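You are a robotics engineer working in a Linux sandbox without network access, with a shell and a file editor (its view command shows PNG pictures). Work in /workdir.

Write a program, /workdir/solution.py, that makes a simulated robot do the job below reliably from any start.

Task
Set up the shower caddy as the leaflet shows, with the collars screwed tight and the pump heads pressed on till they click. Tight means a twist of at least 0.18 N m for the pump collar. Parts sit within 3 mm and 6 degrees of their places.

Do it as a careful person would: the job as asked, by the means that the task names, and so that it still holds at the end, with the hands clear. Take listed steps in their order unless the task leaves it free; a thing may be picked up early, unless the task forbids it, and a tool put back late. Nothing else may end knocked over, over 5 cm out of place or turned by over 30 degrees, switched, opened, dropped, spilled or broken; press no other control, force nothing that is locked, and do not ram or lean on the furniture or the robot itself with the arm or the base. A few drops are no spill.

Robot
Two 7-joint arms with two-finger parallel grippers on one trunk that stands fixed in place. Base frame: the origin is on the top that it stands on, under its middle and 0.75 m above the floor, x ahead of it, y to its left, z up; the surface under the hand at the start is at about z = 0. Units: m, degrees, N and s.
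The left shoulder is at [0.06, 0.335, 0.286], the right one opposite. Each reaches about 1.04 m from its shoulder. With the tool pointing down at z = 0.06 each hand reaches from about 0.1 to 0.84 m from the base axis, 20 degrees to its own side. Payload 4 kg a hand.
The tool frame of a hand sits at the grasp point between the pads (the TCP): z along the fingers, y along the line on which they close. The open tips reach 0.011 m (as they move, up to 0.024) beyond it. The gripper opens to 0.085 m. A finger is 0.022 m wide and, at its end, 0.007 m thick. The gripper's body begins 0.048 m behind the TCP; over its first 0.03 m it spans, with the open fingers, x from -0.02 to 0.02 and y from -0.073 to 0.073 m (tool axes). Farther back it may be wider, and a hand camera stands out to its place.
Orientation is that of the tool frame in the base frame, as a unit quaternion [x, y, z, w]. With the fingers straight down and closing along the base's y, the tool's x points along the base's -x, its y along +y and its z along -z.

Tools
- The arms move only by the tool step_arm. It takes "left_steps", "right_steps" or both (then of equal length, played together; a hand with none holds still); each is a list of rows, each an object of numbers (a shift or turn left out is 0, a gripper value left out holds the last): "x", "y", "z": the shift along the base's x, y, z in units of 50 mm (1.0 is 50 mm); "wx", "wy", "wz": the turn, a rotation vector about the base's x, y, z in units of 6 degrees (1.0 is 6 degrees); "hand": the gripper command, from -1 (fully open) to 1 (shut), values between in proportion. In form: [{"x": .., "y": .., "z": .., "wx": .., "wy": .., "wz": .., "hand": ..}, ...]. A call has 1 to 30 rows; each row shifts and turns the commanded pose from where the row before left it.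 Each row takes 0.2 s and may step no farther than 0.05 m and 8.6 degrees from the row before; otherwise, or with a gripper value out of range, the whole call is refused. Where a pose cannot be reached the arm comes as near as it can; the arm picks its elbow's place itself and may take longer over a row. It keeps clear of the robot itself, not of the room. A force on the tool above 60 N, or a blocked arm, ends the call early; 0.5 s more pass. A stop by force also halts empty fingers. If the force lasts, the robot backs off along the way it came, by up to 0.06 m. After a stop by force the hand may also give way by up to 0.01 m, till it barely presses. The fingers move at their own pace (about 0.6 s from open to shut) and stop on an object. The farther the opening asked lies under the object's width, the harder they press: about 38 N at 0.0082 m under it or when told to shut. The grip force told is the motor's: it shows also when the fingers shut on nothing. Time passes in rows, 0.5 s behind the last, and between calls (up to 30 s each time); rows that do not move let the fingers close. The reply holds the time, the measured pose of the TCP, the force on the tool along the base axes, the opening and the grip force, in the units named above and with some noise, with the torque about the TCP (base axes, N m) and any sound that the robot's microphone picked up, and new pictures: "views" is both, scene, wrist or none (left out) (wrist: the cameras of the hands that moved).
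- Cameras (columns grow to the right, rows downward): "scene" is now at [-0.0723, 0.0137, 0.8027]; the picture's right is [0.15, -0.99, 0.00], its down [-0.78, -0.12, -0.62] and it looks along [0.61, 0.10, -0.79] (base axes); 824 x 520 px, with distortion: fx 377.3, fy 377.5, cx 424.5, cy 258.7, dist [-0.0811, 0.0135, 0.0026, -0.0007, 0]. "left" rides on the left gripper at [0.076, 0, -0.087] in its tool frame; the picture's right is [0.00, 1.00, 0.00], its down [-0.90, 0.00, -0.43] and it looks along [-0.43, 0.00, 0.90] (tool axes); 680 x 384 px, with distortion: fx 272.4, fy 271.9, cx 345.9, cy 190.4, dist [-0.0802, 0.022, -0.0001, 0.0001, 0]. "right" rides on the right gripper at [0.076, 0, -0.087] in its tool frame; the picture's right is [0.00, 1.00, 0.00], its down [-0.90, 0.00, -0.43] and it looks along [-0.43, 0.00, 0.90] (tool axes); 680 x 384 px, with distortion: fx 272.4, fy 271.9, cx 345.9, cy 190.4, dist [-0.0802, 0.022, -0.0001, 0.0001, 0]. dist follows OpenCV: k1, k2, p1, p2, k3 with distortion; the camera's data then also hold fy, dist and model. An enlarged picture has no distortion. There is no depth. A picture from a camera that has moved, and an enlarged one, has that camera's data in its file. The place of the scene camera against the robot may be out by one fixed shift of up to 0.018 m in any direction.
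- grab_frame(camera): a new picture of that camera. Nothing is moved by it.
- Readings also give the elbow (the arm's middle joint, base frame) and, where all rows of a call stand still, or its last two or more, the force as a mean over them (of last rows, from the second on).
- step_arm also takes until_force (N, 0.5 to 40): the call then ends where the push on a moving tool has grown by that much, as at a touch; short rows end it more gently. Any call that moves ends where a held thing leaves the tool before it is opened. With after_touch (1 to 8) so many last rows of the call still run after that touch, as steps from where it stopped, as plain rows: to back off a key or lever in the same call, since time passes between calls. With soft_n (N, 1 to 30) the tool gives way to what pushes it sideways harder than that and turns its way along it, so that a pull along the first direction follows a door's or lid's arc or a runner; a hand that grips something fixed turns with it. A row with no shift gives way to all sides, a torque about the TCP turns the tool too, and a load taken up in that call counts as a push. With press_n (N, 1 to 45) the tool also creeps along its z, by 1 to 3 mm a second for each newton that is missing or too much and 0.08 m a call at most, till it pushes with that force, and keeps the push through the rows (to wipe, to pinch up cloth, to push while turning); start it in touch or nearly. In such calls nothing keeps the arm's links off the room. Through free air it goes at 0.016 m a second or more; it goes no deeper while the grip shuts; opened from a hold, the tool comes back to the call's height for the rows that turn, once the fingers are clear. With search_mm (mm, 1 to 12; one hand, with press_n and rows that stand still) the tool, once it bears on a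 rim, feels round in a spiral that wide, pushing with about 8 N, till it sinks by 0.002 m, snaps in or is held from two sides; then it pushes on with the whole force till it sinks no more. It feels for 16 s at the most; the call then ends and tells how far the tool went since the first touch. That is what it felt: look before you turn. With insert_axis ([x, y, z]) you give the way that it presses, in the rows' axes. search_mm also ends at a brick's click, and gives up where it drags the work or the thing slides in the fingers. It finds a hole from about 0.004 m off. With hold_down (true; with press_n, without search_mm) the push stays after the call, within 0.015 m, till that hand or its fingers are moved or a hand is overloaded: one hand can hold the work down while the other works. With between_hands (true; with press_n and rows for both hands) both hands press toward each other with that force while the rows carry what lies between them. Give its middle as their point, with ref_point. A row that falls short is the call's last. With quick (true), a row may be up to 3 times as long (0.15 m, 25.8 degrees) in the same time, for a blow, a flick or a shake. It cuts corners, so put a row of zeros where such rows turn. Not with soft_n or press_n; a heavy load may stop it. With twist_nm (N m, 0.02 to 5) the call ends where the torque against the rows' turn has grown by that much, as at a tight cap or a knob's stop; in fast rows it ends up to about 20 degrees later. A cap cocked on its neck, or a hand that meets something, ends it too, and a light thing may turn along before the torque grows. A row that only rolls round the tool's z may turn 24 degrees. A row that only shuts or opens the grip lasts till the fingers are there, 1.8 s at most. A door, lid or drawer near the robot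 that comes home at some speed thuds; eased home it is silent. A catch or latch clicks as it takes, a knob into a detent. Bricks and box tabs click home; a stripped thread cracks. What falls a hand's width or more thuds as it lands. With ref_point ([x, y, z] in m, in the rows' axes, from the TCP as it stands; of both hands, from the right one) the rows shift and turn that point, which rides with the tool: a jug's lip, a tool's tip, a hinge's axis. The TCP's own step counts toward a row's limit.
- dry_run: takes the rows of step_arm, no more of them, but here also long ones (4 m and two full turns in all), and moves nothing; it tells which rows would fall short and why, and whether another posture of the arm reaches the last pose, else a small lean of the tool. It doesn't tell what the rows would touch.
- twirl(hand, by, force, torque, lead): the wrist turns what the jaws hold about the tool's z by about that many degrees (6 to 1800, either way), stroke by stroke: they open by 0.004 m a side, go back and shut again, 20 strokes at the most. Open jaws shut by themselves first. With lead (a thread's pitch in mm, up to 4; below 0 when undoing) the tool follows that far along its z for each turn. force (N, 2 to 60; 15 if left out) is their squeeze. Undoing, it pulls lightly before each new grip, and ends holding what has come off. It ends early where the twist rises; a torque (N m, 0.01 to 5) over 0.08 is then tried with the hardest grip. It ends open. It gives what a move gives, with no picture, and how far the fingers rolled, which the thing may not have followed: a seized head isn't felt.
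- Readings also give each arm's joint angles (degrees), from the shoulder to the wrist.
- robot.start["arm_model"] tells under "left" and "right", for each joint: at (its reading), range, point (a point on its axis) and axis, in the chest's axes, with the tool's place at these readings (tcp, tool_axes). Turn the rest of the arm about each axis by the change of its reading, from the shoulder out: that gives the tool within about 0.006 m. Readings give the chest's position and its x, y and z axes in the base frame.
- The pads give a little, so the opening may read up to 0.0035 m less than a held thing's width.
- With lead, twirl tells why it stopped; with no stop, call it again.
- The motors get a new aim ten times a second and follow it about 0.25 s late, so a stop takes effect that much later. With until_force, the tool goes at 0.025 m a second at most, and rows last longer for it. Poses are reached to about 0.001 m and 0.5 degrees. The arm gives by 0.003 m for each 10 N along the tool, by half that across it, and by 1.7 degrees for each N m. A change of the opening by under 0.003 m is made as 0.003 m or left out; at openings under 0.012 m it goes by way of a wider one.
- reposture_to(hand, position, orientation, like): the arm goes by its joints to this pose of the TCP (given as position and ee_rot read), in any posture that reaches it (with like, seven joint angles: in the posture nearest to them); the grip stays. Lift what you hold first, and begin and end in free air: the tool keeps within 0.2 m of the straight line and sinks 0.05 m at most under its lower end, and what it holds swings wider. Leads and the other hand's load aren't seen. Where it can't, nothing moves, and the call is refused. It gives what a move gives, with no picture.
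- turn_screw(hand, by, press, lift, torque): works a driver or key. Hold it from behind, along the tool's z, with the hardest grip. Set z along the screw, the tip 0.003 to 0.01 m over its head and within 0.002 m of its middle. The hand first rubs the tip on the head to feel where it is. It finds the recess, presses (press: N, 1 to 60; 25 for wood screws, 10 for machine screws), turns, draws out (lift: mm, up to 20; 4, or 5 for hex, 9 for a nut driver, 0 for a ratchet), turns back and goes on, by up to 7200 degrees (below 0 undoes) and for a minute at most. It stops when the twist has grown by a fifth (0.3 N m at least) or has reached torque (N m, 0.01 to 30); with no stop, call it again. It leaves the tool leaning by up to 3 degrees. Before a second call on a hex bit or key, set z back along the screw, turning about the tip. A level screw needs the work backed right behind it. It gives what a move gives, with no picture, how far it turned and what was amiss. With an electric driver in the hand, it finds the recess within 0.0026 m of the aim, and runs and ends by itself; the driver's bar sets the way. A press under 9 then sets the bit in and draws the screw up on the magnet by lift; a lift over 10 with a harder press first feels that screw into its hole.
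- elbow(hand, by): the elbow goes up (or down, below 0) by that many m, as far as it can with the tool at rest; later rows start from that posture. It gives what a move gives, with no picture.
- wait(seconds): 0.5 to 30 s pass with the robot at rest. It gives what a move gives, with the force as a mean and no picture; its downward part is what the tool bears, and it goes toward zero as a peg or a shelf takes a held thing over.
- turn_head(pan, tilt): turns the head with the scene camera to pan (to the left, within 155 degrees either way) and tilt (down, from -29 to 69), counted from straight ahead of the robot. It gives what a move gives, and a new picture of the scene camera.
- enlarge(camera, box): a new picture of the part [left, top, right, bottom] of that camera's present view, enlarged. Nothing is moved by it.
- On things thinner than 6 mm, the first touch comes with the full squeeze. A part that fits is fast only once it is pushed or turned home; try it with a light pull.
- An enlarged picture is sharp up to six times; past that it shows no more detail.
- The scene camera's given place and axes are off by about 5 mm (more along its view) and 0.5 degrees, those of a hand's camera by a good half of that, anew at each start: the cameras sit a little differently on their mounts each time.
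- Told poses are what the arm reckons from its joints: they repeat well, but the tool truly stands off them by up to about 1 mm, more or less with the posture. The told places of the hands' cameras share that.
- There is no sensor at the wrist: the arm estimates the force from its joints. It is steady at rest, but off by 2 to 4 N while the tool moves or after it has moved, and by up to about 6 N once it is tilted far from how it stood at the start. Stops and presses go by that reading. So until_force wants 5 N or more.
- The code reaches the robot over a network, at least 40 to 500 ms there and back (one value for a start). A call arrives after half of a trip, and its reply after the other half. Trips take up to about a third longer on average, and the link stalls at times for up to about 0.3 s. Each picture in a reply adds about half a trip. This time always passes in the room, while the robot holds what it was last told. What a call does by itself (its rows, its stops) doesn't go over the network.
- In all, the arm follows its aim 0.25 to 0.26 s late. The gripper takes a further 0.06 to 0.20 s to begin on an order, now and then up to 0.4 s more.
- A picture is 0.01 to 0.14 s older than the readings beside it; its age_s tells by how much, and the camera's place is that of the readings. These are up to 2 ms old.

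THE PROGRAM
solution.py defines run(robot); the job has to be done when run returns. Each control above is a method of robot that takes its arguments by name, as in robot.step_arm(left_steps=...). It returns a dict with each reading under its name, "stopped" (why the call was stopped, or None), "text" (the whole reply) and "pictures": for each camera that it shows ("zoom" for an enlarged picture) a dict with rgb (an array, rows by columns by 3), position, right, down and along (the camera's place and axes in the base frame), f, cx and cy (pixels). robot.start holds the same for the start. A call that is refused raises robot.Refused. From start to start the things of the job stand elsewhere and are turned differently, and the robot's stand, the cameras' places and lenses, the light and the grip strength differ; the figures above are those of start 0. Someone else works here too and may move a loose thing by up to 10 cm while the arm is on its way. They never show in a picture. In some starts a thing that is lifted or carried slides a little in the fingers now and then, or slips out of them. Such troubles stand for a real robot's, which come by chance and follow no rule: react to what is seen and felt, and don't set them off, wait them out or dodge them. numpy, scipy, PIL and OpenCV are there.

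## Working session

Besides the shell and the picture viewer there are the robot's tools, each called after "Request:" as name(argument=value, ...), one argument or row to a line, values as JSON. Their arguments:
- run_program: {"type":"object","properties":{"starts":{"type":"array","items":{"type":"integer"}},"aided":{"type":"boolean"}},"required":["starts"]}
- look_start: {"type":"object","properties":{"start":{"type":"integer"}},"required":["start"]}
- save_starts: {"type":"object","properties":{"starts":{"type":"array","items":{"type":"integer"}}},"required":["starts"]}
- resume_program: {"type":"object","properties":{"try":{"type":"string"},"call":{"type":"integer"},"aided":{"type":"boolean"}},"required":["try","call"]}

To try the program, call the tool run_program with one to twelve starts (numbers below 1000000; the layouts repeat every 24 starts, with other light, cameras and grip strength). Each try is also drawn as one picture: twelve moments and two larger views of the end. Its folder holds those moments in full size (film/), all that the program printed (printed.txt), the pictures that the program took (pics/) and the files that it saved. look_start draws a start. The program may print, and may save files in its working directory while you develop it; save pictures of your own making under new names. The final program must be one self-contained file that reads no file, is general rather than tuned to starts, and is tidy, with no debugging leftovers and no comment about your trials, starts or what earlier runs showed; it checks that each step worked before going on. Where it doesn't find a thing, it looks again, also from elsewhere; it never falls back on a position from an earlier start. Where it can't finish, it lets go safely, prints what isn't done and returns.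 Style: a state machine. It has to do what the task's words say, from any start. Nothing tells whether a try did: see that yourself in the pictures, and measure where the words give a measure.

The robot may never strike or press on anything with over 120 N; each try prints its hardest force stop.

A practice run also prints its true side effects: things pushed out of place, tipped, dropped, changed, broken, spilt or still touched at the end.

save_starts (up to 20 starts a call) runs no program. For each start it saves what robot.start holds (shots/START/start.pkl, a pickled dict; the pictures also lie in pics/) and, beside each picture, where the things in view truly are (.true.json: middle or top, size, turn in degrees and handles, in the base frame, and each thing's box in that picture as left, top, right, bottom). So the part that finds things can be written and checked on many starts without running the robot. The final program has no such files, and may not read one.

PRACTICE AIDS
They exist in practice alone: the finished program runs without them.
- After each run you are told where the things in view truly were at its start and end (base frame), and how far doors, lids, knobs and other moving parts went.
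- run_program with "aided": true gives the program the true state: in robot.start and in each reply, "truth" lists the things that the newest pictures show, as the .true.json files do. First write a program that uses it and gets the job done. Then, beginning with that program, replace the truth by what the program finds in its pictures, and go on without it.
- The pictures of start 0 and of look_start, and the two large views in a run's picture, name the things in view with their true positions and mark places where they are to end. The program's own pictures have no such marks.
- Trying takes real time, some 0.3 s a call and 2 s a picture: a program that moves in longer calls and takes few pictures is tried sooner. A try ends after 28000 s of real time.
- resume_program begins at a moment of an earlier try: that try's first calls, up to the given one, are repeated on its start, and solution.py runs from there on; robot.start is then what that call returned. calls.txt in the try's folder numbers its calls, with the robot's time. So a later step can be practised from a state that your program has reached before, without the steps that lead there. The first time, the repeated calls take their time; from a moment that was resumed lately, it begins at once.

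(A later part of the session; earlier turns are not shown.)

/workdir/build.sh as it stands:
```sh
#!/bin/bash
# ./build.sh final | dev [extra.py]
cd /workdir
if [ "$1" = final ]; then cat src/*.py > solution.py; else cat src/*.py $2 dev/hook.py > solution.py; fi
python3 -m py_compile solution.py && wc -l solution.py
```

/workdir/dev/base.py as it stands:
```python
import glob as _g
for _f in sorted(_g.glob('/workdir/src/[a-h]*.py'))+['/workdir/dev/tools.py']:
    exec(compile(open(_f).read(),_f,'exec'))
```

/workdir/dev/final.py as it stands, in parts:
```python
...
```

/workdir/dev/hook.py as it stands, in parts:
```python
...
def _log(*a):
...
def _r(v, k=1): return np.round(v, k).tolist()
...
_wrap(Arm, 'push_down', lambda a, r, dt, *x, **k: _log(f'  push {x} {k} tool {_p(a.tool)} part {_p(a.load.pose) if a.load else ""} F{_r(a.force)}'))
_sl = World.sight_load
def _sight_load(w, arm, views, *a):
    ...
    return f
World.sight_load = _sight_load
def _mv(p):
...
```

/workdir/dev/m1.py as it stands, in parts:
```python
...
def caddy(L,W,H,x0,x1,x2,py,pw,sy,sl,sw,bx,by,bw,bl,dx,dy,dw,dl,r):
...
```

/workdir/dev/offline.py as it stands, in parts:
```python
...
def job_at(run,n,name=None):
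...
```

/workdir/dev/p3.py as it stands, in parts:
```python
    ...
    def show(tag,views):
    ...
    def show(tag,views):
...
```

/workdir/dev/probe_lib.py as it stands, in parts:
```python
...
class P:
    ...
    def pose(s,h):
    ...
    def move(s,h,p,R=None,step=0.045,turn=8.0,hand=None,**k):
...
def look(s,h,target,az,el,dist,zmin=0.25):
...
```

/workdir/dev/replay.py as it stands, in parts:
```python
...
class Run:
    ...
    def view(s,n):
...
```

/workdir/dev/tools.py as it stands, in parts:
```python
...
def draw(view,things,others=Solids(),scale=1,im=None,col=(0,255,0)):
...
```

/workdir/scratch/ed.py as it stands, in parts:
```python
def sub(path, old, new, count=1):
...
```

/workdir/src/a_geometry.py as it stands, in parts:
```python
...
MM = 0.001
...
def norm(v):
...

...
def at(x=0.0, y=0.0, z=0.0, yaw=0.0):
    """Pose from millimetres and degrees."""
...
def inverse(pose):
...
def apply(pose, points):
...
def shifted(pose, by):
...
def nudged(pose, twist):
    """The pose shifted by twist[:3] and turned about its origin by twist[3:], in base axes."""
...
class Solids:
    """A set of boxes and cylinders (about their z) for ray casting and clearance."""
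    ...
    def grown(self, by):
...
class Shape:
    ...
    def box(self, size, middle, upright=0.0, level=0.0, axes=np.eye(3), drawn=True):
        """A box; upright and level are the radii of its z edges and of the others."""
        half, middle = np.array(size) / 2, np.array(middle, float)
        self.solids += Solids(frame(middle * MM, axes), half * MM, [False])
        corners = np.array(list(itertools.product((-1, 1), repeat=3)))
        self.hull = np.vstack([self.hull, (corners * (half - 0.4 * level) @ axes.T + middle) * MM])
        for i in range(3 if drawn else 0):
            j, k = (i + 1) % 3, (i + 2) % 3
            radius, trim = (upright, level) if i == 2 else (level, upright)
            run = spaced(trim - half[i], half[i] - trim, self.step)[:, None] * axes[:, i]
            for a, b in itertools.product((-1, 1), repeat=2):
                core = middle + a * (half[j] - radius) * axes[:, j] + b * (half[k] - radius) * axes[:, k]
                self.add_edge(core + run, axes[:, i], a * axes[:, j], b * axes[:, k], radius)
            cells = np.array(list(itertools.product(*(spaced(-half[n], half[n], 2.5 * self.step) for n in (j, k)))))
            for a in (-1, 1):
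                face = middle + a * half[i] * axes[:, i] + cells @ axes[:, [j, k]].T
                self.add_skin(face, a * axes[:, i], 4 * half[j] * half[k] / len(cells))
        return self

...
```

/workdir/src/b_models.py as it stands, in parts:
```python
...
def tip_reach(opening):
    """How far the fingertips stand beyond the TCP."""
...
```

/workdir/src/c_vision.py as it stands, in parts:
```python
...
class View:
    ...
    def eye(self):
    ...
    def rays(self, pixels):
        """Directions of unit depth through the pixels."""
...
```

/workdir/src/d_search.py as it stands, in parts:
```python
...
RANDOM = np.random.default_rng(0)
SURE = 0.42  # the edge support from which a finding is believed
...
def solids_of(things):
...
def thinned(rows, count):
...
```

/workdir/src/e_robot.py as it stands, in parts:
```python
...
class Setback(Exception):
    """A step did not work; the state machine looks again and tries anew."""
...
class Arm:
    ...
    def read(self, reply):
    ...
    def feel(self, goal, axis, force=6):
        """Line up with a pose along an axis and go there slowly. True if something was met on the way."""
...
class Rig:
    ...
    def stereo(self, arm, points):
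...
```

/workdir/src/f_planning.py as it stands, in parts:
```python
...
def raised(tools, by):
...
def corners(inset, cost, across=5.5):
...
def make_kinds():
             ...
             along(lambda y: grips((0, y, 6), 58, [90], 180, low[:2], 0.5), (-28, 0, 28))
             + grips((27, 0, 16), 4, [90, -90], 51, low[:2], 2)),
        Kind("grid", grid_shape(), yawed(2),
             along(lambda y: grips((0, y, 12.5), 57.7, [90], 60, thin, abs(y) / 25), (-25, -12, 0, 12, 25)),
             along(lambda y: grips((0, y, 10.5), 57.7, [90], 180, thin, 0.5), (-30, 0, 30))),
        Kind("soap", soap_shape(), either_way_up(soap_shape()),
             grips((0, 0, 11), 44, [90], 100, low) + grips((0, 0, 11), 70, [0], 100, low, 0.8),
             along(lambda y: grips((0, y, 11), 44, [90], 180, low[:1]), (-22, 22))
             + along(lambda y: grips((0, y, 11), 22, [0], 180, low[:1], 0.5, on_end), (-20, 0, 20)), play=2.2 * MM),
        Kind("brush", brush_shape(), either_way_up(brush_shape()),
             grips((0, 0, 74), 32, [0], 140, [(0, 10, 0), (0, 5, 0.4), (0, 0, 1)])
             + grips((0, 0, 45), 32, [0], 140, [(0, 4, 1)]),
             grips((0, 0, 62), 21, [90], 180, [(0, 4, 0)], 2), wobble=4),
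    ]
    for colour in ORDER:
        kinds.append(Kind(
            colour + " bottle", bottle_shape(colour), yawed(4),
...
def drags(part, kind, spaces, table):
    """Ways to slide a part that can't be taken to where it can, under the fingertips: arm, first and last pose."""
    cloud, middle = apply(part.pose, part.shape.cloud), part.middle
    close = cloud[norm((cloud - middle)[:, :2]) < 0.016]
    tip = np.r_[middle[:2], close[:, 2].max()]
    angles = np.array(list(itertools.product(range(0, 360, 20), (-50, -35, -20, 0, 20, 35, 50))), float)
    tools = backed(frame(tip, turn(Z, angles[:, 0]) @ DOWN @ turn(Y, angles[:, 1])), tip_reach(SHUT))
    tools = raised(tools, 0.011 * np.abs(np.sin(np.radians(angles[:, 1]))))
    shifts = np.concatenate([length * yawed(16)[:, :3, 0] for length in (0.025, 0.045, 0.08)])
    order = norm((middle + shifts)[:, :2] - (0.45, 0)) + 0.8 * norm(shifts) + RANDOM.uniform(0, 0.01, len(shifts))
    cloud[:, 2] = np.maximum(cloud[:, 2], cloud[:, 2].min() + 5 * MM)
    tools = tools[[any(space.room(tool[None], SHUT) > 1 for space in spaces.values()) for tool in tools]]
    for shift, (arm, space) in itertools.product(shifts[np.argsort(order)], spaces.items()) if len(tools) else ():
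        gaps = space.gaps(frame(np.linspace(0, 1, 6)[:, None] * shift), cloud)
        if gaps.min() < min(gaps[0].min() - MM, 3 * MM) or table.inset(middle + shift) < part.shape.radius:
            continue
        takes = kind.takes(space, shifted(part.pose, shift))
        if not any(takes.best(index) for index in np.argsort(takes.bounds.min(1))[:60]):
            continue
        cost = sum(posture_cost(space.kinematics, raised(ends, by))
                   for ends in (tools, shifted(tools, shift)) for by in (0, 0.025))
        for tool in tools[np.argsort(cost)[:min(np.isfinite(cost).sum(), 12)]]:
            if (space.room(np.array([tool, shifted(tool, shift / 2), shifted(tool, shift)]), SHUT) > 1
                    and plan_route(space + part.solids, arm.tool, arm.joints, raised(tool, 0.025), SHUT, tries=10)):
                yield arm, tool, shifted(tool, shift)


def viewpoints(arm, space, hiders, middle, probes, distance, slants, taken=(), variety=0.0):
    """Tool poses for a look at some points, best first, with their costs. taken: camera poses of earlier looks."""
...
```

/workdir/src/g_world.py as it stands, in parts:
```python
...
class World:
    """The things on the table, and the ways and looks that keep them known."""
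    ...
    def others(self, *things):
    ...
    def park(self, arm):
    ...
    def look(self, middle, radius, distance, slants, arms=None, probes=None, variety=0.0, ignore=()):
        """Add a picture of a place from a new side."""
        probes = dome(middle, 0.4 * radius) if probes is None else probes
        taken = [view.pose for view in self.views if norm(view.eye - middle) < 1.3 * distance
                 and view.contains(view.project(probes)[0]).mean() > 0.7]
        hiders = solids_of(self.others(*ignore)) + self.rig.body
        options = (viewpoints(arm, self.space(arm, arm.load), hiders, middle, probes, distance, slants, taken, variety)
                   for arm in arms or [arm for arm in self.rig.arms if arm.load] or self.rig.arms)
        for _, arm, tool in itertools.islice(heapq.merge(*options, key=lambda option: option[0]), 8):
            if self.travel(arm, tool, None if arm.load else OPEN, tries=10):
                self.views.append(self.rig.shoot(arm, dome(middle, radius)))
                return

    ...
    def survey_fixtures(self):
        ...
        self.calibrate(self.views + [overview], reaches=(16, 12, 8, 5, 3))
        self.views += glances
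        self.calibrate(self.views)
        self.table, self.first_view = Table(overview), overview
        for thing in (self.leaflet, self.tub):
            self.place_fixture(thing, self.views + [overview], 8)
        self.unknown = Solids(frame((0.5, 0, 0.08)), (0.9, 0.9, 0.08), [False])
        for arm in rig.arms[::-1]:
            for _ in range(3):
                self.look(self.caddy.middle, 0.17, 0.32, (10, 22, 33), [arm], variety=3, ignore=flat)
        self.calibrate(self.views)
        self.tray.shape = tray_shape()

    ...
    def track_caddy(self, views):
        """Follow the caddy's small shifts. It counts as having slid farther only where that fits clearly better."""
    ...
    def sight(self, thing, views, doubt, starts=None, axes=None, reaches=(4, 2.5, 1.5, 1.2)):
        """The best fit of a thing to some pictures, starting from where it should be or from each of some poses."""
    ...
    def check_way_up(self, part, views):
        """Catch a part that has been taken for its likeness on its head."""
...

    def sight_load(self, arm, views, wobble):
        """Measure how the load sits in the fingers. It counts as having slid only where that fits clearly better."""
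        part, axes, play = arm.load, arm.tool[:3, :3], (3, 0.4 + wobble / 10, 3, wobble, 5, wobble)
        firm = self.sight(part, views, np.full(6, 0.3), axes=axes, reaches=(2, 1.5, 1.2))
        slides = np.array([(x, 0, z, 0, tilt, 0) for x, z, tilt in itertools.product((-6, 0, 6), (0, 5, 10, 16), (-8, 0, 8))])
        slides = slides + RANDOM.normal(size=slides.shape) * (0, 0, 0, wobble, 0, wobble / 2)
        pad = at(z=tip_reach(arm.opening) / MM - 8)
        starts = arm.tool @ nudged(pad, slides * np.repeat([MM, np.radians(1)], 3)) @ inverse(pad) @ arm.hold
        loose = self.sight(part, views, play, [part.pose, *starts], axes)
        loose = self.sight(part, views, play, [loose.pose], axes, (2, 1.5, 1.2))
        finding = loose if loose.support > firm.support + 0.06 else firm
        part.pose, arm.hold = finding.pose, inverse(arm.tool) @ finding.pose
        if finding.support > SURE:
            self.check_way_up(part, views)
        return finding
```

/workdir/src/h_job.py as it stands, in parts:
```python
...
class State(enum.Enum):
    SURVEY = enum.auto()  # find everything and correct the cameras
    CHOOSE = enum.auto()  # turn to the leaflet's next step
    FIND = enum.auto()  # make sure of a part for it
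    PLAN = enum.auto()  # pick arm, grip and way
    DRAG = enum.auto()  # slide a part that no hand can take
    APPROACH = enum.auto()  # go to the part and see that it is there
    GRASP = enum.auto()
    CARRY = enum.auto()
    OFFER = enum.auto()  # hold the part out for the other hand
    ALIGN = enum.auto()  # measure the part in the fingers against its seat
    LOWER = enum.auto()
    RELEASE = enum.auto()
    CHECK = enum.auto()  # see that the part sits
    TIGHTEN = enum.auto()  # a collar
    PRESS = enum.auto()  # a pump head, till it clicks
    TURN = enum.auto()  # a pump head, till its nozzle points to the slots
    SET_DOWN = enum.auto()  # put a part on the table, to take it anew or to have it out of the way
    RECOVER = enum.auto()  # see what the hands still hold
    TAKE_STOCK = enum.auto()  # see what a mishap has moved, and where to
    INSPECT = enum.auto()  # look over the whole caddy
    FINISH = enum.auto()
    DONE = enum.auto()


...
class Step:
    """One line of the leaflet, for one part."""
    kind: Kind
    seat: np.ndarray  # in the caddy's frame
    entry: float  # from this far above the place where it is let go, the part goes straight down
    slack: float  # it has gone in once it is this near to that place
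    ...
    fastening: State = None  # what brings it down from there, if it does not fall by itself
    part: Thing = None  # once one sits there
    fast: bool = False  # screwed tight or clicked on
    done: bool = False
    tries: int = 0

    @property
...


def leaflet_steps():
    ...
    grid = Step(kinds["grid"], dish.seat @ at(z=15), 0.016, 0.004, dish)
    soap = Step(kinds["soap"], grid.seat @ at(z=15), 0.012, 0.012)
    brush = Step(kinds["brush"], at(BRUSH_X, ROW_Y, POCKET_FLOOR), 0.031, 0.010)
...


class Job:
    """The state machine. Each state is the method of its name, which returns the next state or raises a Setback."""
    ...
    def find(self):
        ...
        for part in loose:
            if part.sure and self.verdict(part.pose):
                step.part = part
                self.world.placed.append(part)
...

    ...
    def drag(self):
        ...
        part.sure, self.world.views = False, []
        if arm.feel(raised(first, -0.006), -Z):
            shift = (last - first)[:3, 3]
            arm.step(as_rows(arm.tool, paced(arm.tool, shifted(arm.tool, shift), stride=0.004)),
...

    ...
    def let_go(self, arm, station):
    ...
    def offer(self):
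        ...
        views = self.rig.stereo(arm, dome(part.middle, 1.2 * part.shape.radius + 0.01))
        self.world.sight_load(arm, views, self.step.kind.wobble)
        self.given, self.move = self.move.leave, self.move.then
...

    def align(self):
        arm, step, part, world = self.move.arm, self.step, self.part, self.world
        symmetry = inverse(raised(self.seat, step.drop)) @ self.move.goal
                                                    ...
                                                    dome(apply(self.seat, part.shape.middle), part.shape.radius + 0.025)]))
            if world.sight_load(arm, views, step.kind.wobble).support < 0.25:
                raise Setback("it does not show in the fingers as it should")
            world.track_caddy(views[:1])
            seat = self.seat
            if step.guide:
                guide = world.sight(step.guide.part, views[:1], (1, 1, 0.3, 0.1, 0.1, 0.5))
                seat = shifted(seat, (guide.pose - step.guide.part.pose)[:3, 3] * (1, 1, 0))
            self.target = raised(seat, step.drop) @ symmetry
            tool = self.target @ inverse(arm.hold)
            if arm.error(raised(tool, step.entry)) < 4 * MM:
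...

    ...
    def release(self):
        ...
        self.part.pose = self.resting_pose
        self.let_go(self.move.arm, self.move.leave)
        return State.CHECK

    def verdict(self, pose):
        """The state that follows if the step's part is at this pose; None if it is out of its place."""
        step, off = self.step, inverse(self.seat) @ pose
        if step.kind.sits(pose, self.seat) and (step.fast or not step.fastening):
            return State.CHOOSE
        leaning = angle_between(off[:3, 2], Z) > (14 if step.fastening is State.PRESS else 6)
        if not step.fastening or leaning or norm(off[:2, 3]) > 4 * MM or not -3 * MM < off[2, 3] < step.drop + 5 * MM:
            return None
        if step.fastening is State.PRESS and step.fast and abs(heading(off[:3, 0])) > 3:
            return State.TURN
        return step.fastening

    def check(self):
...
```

```bash
cd /workdir; export OMP_NUM_THREADS=1 OPENBLAS_NUM_THREADS=1; cat scratch/ed.py; cat dev/offline.py; cat scratch/p7.py
cat > scratch/e1.py <<'EOF'
from ed import *
sub(A, '''        corners = np.array(list(itertools.product((-1, 1), repeat=3)))
        self.hull = np.vstack([self.hull, (corners * (half - 0.4 * level) @ axes.T + middle) * MM])
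''', '''        corners = np.array(list(itertools.product((-1, 1), repeat=3)))[:, None] * (half - level * (1 - np.eye(3)))
        self.hull = np.vstack([self.hull, (np.unique(corners.reshape(-1, 3), axis=0) @ axes.T + middle) * MM])
''')
sub(G, '''        hiders = solids_of(self.others(*ignore)) + self.rig.body
        options = (viewpoints(arm, self.space(arm, arm.load), hiders, middle, probes, distance, slants, taken, variety)
                   for arm in arms or [arm for arm in self.rig.arms if arm.load] or self.rig.arms)
''', '''        arms = arms or [arm for arm in self.rig.arms if arm.load] or self.rig.arms
        busy = sum((arm.solids for arm in self.rig.arms if arm.load and arm not in arms), Solids())
        hiders = solids_of(self.others(*ignore)) + self.rig.body + busy
        options = (viewpoints(arm, self.space(arm, arm.load) + busy.grown(0.02), hiders, middle, probes, distance, slants,
                              taken, variety) for arm in arms)
''')
s = open(G).read()
s = s[:s.index('    def sight_load(')] + '''    def fit_load(self, arm, views, wobble):
        """How the load sits in the fingers. It counts as having slid only where that fits clearly better."""
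        part, axes, play = arm.load, arm.tool[:3, :3], (3, 0.4 + wobble / 10, 3, wobble, 5, wobble)
        firm = self.sight(part, views, np.full(6, 0.3), axes=axes, reaches=(2, 1.5, 1.2))
        slides = np.array([(x, 0, z, 0, tilt, 0) for x, z, tilt in
                           itertools.product((-6, 0, 6), (-6, 0, 5, 10, 16), (-8, 0, 8))])
        slides = slides + RANDOM.normal(size=slides.shape) * (0, 0, 0, wobble, 0, wobble / 2)
        pad = at(z=tip_reach(arm.opening) / MM - 8)
        starts = arm.tool @ nudged(pad, slides * np.repeat([MM, np.radians(1)], 3)) @ inverse(pad) @ arm.hold
        loose = self.sight(part, views, play, [part.pose, *starts], axes)
        loose = self.sight(part, views, play, [loose.pose], axes, (2, 1.5, 1.2))
        return loose if loose.support > firm.support + 0.06 else firm

    def sight_load(self, arm, views, wobble, wary):
        """Measure the load in the fingers; in any doubt the other hand's camera looks at it too, from two sides."""
        part, other = arm.load, self.rig.other(arm)
        finding, cloud, radius = self.fit_load(arm, views, wobble), apply(part.pose, part.shape.cloud), part.shape.radius
        if wary or finding.support < SURE + 0.05 or norm(apply(finding.pose, part.shape.cloud) - cloud).max() > 3 * MM:
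            views = self.views = list(views)
            for _ in range(2):
                self.look(part.middle, 1.2 * radius + 0.02, 0.24 + radius, (45, 60, 72), [other], thinned(cloud, 30),
                          ignore=[part])
            self.park(other)
            finding = self.fit_load(arm, views, wobble)
        part.pose, arm.hold = finding.pose, inverse(arm.tool) @ finding.pose
        if finding.support > SURE:
            self.check_way_up(part, views)
        return finding
'''
open(G, 'w').write(s)
sub(H, '''    CHECK = enum.auto()  # see that the part sits
''', '''    CENTRE = enum.auto()  # see that a part which nothing guides lies in the middle of its place
    CHECK = enum.auto()  # see that the part sits
''')
sub(H, '''    part: Thing = None  # once one sits there
''', '''    free: bool = False  # its seat has no rim
    part: Thing = None  # once one sits there
''')
sub(H, '''grid.seat @ at(z=15), 0.012, 0.012)''', '''grid.seat @ at(z=15), 0.012, 0.012, grid, free=True)''')
sub(H, '''self.world.sight_load(arm, views, self.step.kind.wobble)''', '''self.world.sight_load(arm, views, self.step.kind.wobble, self.fumbles > 0)''')
sub(H, '''    def align(self):
''', '''    def seen_seat(self, views):
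        """The seat as some pictures show it: over the part that has to be met, or midway to it for a free part."""
        step, world = self.step, self.world
        world.track_caddy(views)
        if not step.guide:
            return self.seat
        guide = world.sight(step.guide.part, views, (1, 1, 0.3, 0.1, 0.1, 0.5))
        return shifted(self.seat, (guide.pose - step.guide.part.pose)[:3, 3] * (1, 1, 0) / (2 if step.free else 1))

    def align(self):
''')
sub(H, '''            if world.sight_load(arm, views, step.kind.wobble).support < 0.25:
                raise Setback("it does not show in the fingers as it should")
            world.track_caddy(views[:1])
            seat = self.seat
            if step.guide:
                guide = world.sight(step.guide.part, views[:1], (1, 1, 0.3, 0.1, 0.1, 0.5))
                seat = shifted(seat, (guide.pose - step.guide.part.pose)[:3, 3] * (1, 1, 0))
            self.target = raised(seat, step.drop) @ symmetry
''', '''            if world.sight_load(arm, views, step.kind.wobble, self.fumbles > 0).support < 0.25:
                raise Setback("it does not show in the fingers as it should")
            self.target = raised(self.seen_seat(views[:1]), step.drop) @ symmetry
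''')
sub(H, '''        self.let_go(self.move.arm, self.move.leave)
        return State.CHECK
''', '''        self.let_go(self.move.arm, self.move.leave)
        return State.CENTRE if self.step.free else State.CHECK

    def centre(self):
        step, part, world = self.step, self.step.part, self.world
        for _ in range(2):
            world.look(part.middle, 0.085, 0.2, (10, 22), [self.move.arm], variety=3, ignore=[part])
        seat = self.seen_seat(world.views)
        finding = world.sight(part, world.views, (2, 2, 0.3, 0.3, 0.3, 3))
        if not finding.fits or norm((finding.pose - seat)[:2, 3]) < min(1.2 + 0.2 * step.tries, 2) * MM:
            return State.CHECK
        world.placed.remove(part)
        part.pose, step.part = finding.pose, None
        raise Setback("it is off the middle")
''')
sub(H, '''            if part.sure and self.verdict(part.pose):
''', '''            if part.sure and not step.free and self.verdict(part.pose):
''')
sub(F, 'play=2.2 * MM', 'play=2.6 * MM')
sub(H, '''        if arm.feel(raised(first, -0.006), -Z):
''', '''        if arm.feel(raised(first, -0.016), -Z):
''')
sub(F, '''    for shift, (arm, space) in itertools.product(shifts[np.argsort(order)], spaces.items()) if len(tools) else ():
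''', '''    if not len(tools):
        return
    for shift, (arm, space) in itertools.product(shifts[np.argsort(order)], spaces.items()):
''')
EOF
cd scratch && python3 e1.py && cd .. && ./build.sh dev
```

```text
def sub(path, old, new, count=1):
    s=open(path).read(); assert s.count(old)>=1, (path, old[:60]); assert count!=1 or s.count(old)==1,(path,'multi',old[:60]); open(path,'w').write(s.replace(old,new))
def between(path, a, b, new):
    s=open(path).read(); assert s.count(a)==1,(path,a,s.count(a)); i=s.index(a); j=len(s) if b is None else s.index(b,i+1); open(path,'w').write(s[:i]+new+s[j:])
A,B,C,D,E,F,G,H=['/workdir/src/'+n+'.py' for n in 'a_geometry b_models c_vision d_search e_robot f_planning g_world h_job'.split()]
exec(open('/workdir/dev/replay.py').read().split("if __name__")[0])
class FR:
    Refused=KeyError
    def __init__(s,start): s.start=start
def job_at(run,n,name=None):
    r=[r for r in run.R if r[0]=='state' and r[1]<=n and name in (None,r[2])][-1]
    job=Job(FR(run.R[0][1])); w=job.world; d=r[7]
    for t,(_,p) in zip(w.fixtures+w.parts,r[3]): t.pose=p
    for t,s,l in zip(w.parts,d['sure'],d.get('last',[None]*19)): t.sure,t.last=s,l
    for st,(i,fast,done) in zip(job.steps,d['steps']):
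        st.part=None if i is None else w.parts[i]; st.fast,st.done=fast,done
        if st.part: w.placed.append(st.part)
    for c,(m,t) in zip([job.rig.scene]+[a.camera for a in job.rig.arms],d['mounts']): c.mount[:]=m; c.table=t
    for a,(tool,j,wd),(i,hold,hw) in zip(job.rig.arms,r[4],d['loads']):
        a.tool,a.joints,a.width=tool,j,wd; a.elbow=a.kinematics.elbows(tool); a.load=None if i is None else w.parts[i]; a.hold,a.held_width=hold,hw
    w.tray.shape=tray_shape(); w.unknown=Solids(); w.table=Table.__new__(Table); w.table.sides=r[5]
    job.step=job.steps[r[6]]; job.surveyed=True
    return job
exec(open('/workdir/dev/offline.py').read())
import sys,time
run=Run(sys.argv[1]); job=job_at(run,int(sys.argv[2]),'plan'); t=time.time()
def mv(p): return f'{p.arm.name} cost {p.cost:.1f} lean {angle_between(p.take.tool[:3,2],-Z):.0f} w {p.take.grip.width*1000:.0f} open {p.take.opening} {"" if p.leave else "PICKUP"}' + (' THEN ' + mv(p.then) if p.then else '')
s=job.plan(); print(s,time.time()-t, mv(job.move) if job.move else '')
part=job.part; spaces={a:job.world.space(a,part) for a in job.rig.arms}; t=time.time()
d=next(drags(part,job.kinds[part.name],spaces,job.world.table),None); print(d and (d[0].name,(d[2]-d[1])[:3,3].round(3),angle_between(d[1][:3,2],-Z)),time.time()-t)
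2860 solution.py
```

```bash
cd /workdir; export OMP_NUM_THREADS=1 OPENBLAS_NUM_THREADS=1
cat > scratch/e2.py <<'EOF'
from ed import *
sub(H, '''        for _ in range(3):
            views = self.rig.stereo(arm, np.vstack''', '''        for wary in (self.fumbles > 0, False, False):
            views = self.rig.stereo(arm, np.vstack''')
sub(H, 'step.kind.wobble, self.fumbles > 0).support', 'step.kind.wobble, wary).support')
K='/workdir/dev/hook.py'
sub(K, '_sl = World.sight_load', '_sl = World.fit_load'); sub(K, 'World.sight_load = _sight_load', 'World.fit_load = _sight_load')
EOF
cd scratch && python3 e2.py && cd ..; sed -n 1,40p dev/replay.py
```

```text
exec(open('/workdir/dev/base.py').read())
import time,os
KINDS=make_kinds()
SH={k:v.shape for k,v in KINDS.items()}; SH.update(caddy=caddy_shape(),rack=rack_shape(),tray=tray_shape(),leaflet=leaflet_shape(),tub=tub_shape())
class Run:
    def __init__(s,name):
        s.dir=glob.glob(f'/workdir/runs/{name}*')[0] if not os.path.isdir('/workdir/runs/'+name) else '/workdir/runs/'+name
        s.R=pickle.load(open(s.dir+'/rec.pkl','rb')); s.V={r[1]:r for r in s.R if r[0]=='view'}; s.cams={}
        s.files=sorted((p for p in glob.glob(s.dir+'/pics/*.png') if not os.path.basename(p).startswith('000')),key=lambda p:int(os.path.basename(p).split('_')[0]))
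    def view(s,n):
        r=s.V[n]; f=s.files[sorted(s.V).index(n)]
        cam=s.cams.setdefault(r[8],Camera(r[6],r[7],r[10] if len(r)>10 else 0))
        if r[7] is not None: cam.table=r[7]
        v=View({**r[2],'rgb':cv2.imread(f)[...,::-1]},cam,Solids(r[3],r[4],r[5])); v.n=n; v.truth=r[9]
        if cam.table is None: cam.table=[q[7] for q in s.V.values() if q[8]==r[8]][-1]
        return v
    def sights(s,n): return [r for r in s.R if r[0]=='sight' and r[1]==n]
    def state(s,n): return [r for r in s.R if r[0]=='state' and r[1]<=n][-1]
def things(L): return [Thing(n,SH[n],None,p,True) for n,p in L if p is not None]
def overlay(run,n):
    v=run.view(n); im=v.rgb[...,::-1].copy()
    for r in run.sights(n): draw(v,[(SH[r[2]],r[4])],solids_of(things(r[5])),im=im)
    return im
def show(ims,labels,cols=3,w=520):
    sheet([cv2.resize(i,None,fx=min(w/i.shape[1],w*0.72/i.shape[0]),fy=min(w/i.shape[1],w*0.72/i.shape[0]),interpolation=cv2.INTER_AREA) for i in ims],cols,'/workdir/scratch/o.png',1,labels)
if __name__=='__main__' and 'replay' in sys.argv[0]:
    ims=[];lab=[]
    for a in sys.argv[1:]:
        if '_' in a: run=Run(a)
        else: ims.append(overlay(run,int(a))); lab.append(a)
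    show(ims,lab,3 if len(ims)>4 else 2,520 if len(ims)>4 else 680); print('ok')
```

```bash
cd /workdir; export OMP_NUM_THREADS=1 OPENBLAS_NUM_THREADS=1
cat > scratch/p8.py <<'EOF'
exec(open('/workdir/dev/offline.py').read())
run=Run('022_start9'); job=job_at(Run('021_start9'),226); w=job.world
v=run.view(7)
# lower-left corner of the collar in the rotated crop -> picture
for cx,cy in ((242,270),(335,337)):
    px=np.array([[679-(220+cx*105/700),384-(180+cy*90/600)]]); r=v.rays(px)[0]; print((v.eye-r*v.eye[2]/r[2]).round(4))
print(v.eye)
ims=[]
for n in (5,7,10,12):
    v=run.view(n); im=v.rgb[...,::-1].copy(); draw(v,[(w.leaflet.shape,w.leaflet.pose)],Solids(),im=im); ims.append(im[::-1,::-1].copy())
show(ims,list('abcd'),2,680)
L=w.leaflet.pose
print(apply(L,np.array([[-193,-210,0],[-193,210,0],[-148,-210,260],[-148,210,260],[0,-210,0],[0,210,0]])*MM).round(3))
EOF
python3 scratch/p8.py
```

```text
[0.344 0.196 0.   ]
[0.326 0.203 0.   ]
[0.319 0.472 0.114]
[[ 0.443 -0.017  0.018]
 [ 0.27   0.366  0.021]
 [ 0.203 -0.125  0.003]
 [ 0.03   0.258  0.006]
 [ 0.404 -0.036  0.206]
 [ 0.231  0.347  0.209]]
```

View /workdir/scratch/o.png

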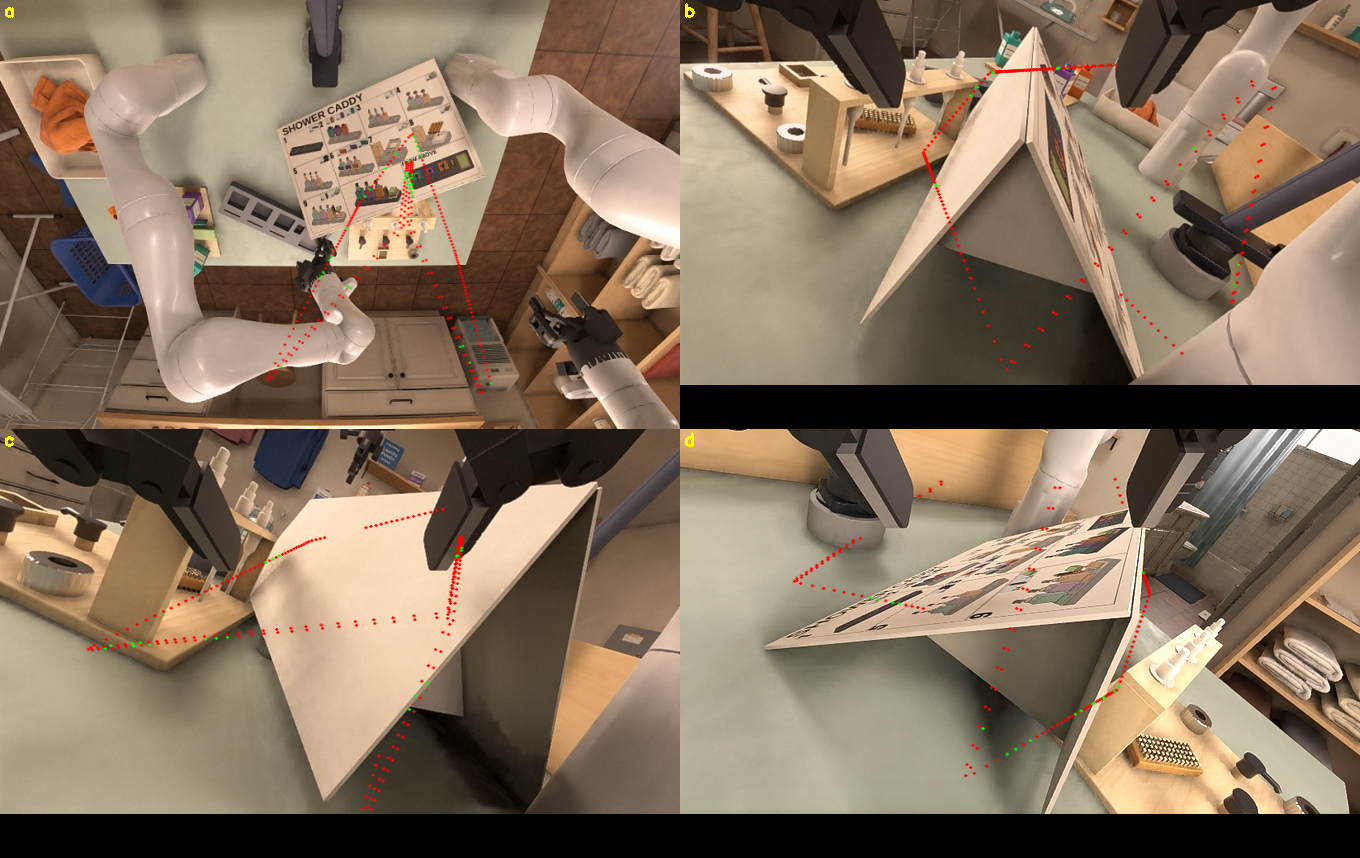

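```bash
cd /workdir; export OMP_NUM_THREADS=1 OPENBLAS_NUM_THREADS=1
cat > dev/slide.py <<'EOF'


# ---- development only: make the belief about the hold wrong, as a slide would
_align0 = Job.align
_SL = dict(rng=np.random.default_rng(5), done=set())
def _align(s):
    rng, arm = _SL['rng'], s.move.arm
    if s.step not in _SL['done'] and (rng.random() + abs(s.world.caddy.pose[0, 3]) * 1000) % 1 < 0.3:
        d = np.array([rng.uniform(-4, 4), 0, rng.uniform(-9, 0), 0, rng.uniform(-7, 7), 0])
        pad = at(z=tip_reach(arm.opening) / MM - 8)
        arm.hold = nudged(pad, d * np.repeat([MM, np.radians(1)], 3)) @ inverse(pad) @ arm.hold
        s.part.pose = arm.tool @ arm.hold; _log('FAKE', s.part.name, _r(-d))
    _SL['done'].add(s.step)
    return _align0(s)
Job.align = _align
EOF
./build.sh dev dev/slide.py
```

```text
2875 solution.py
```

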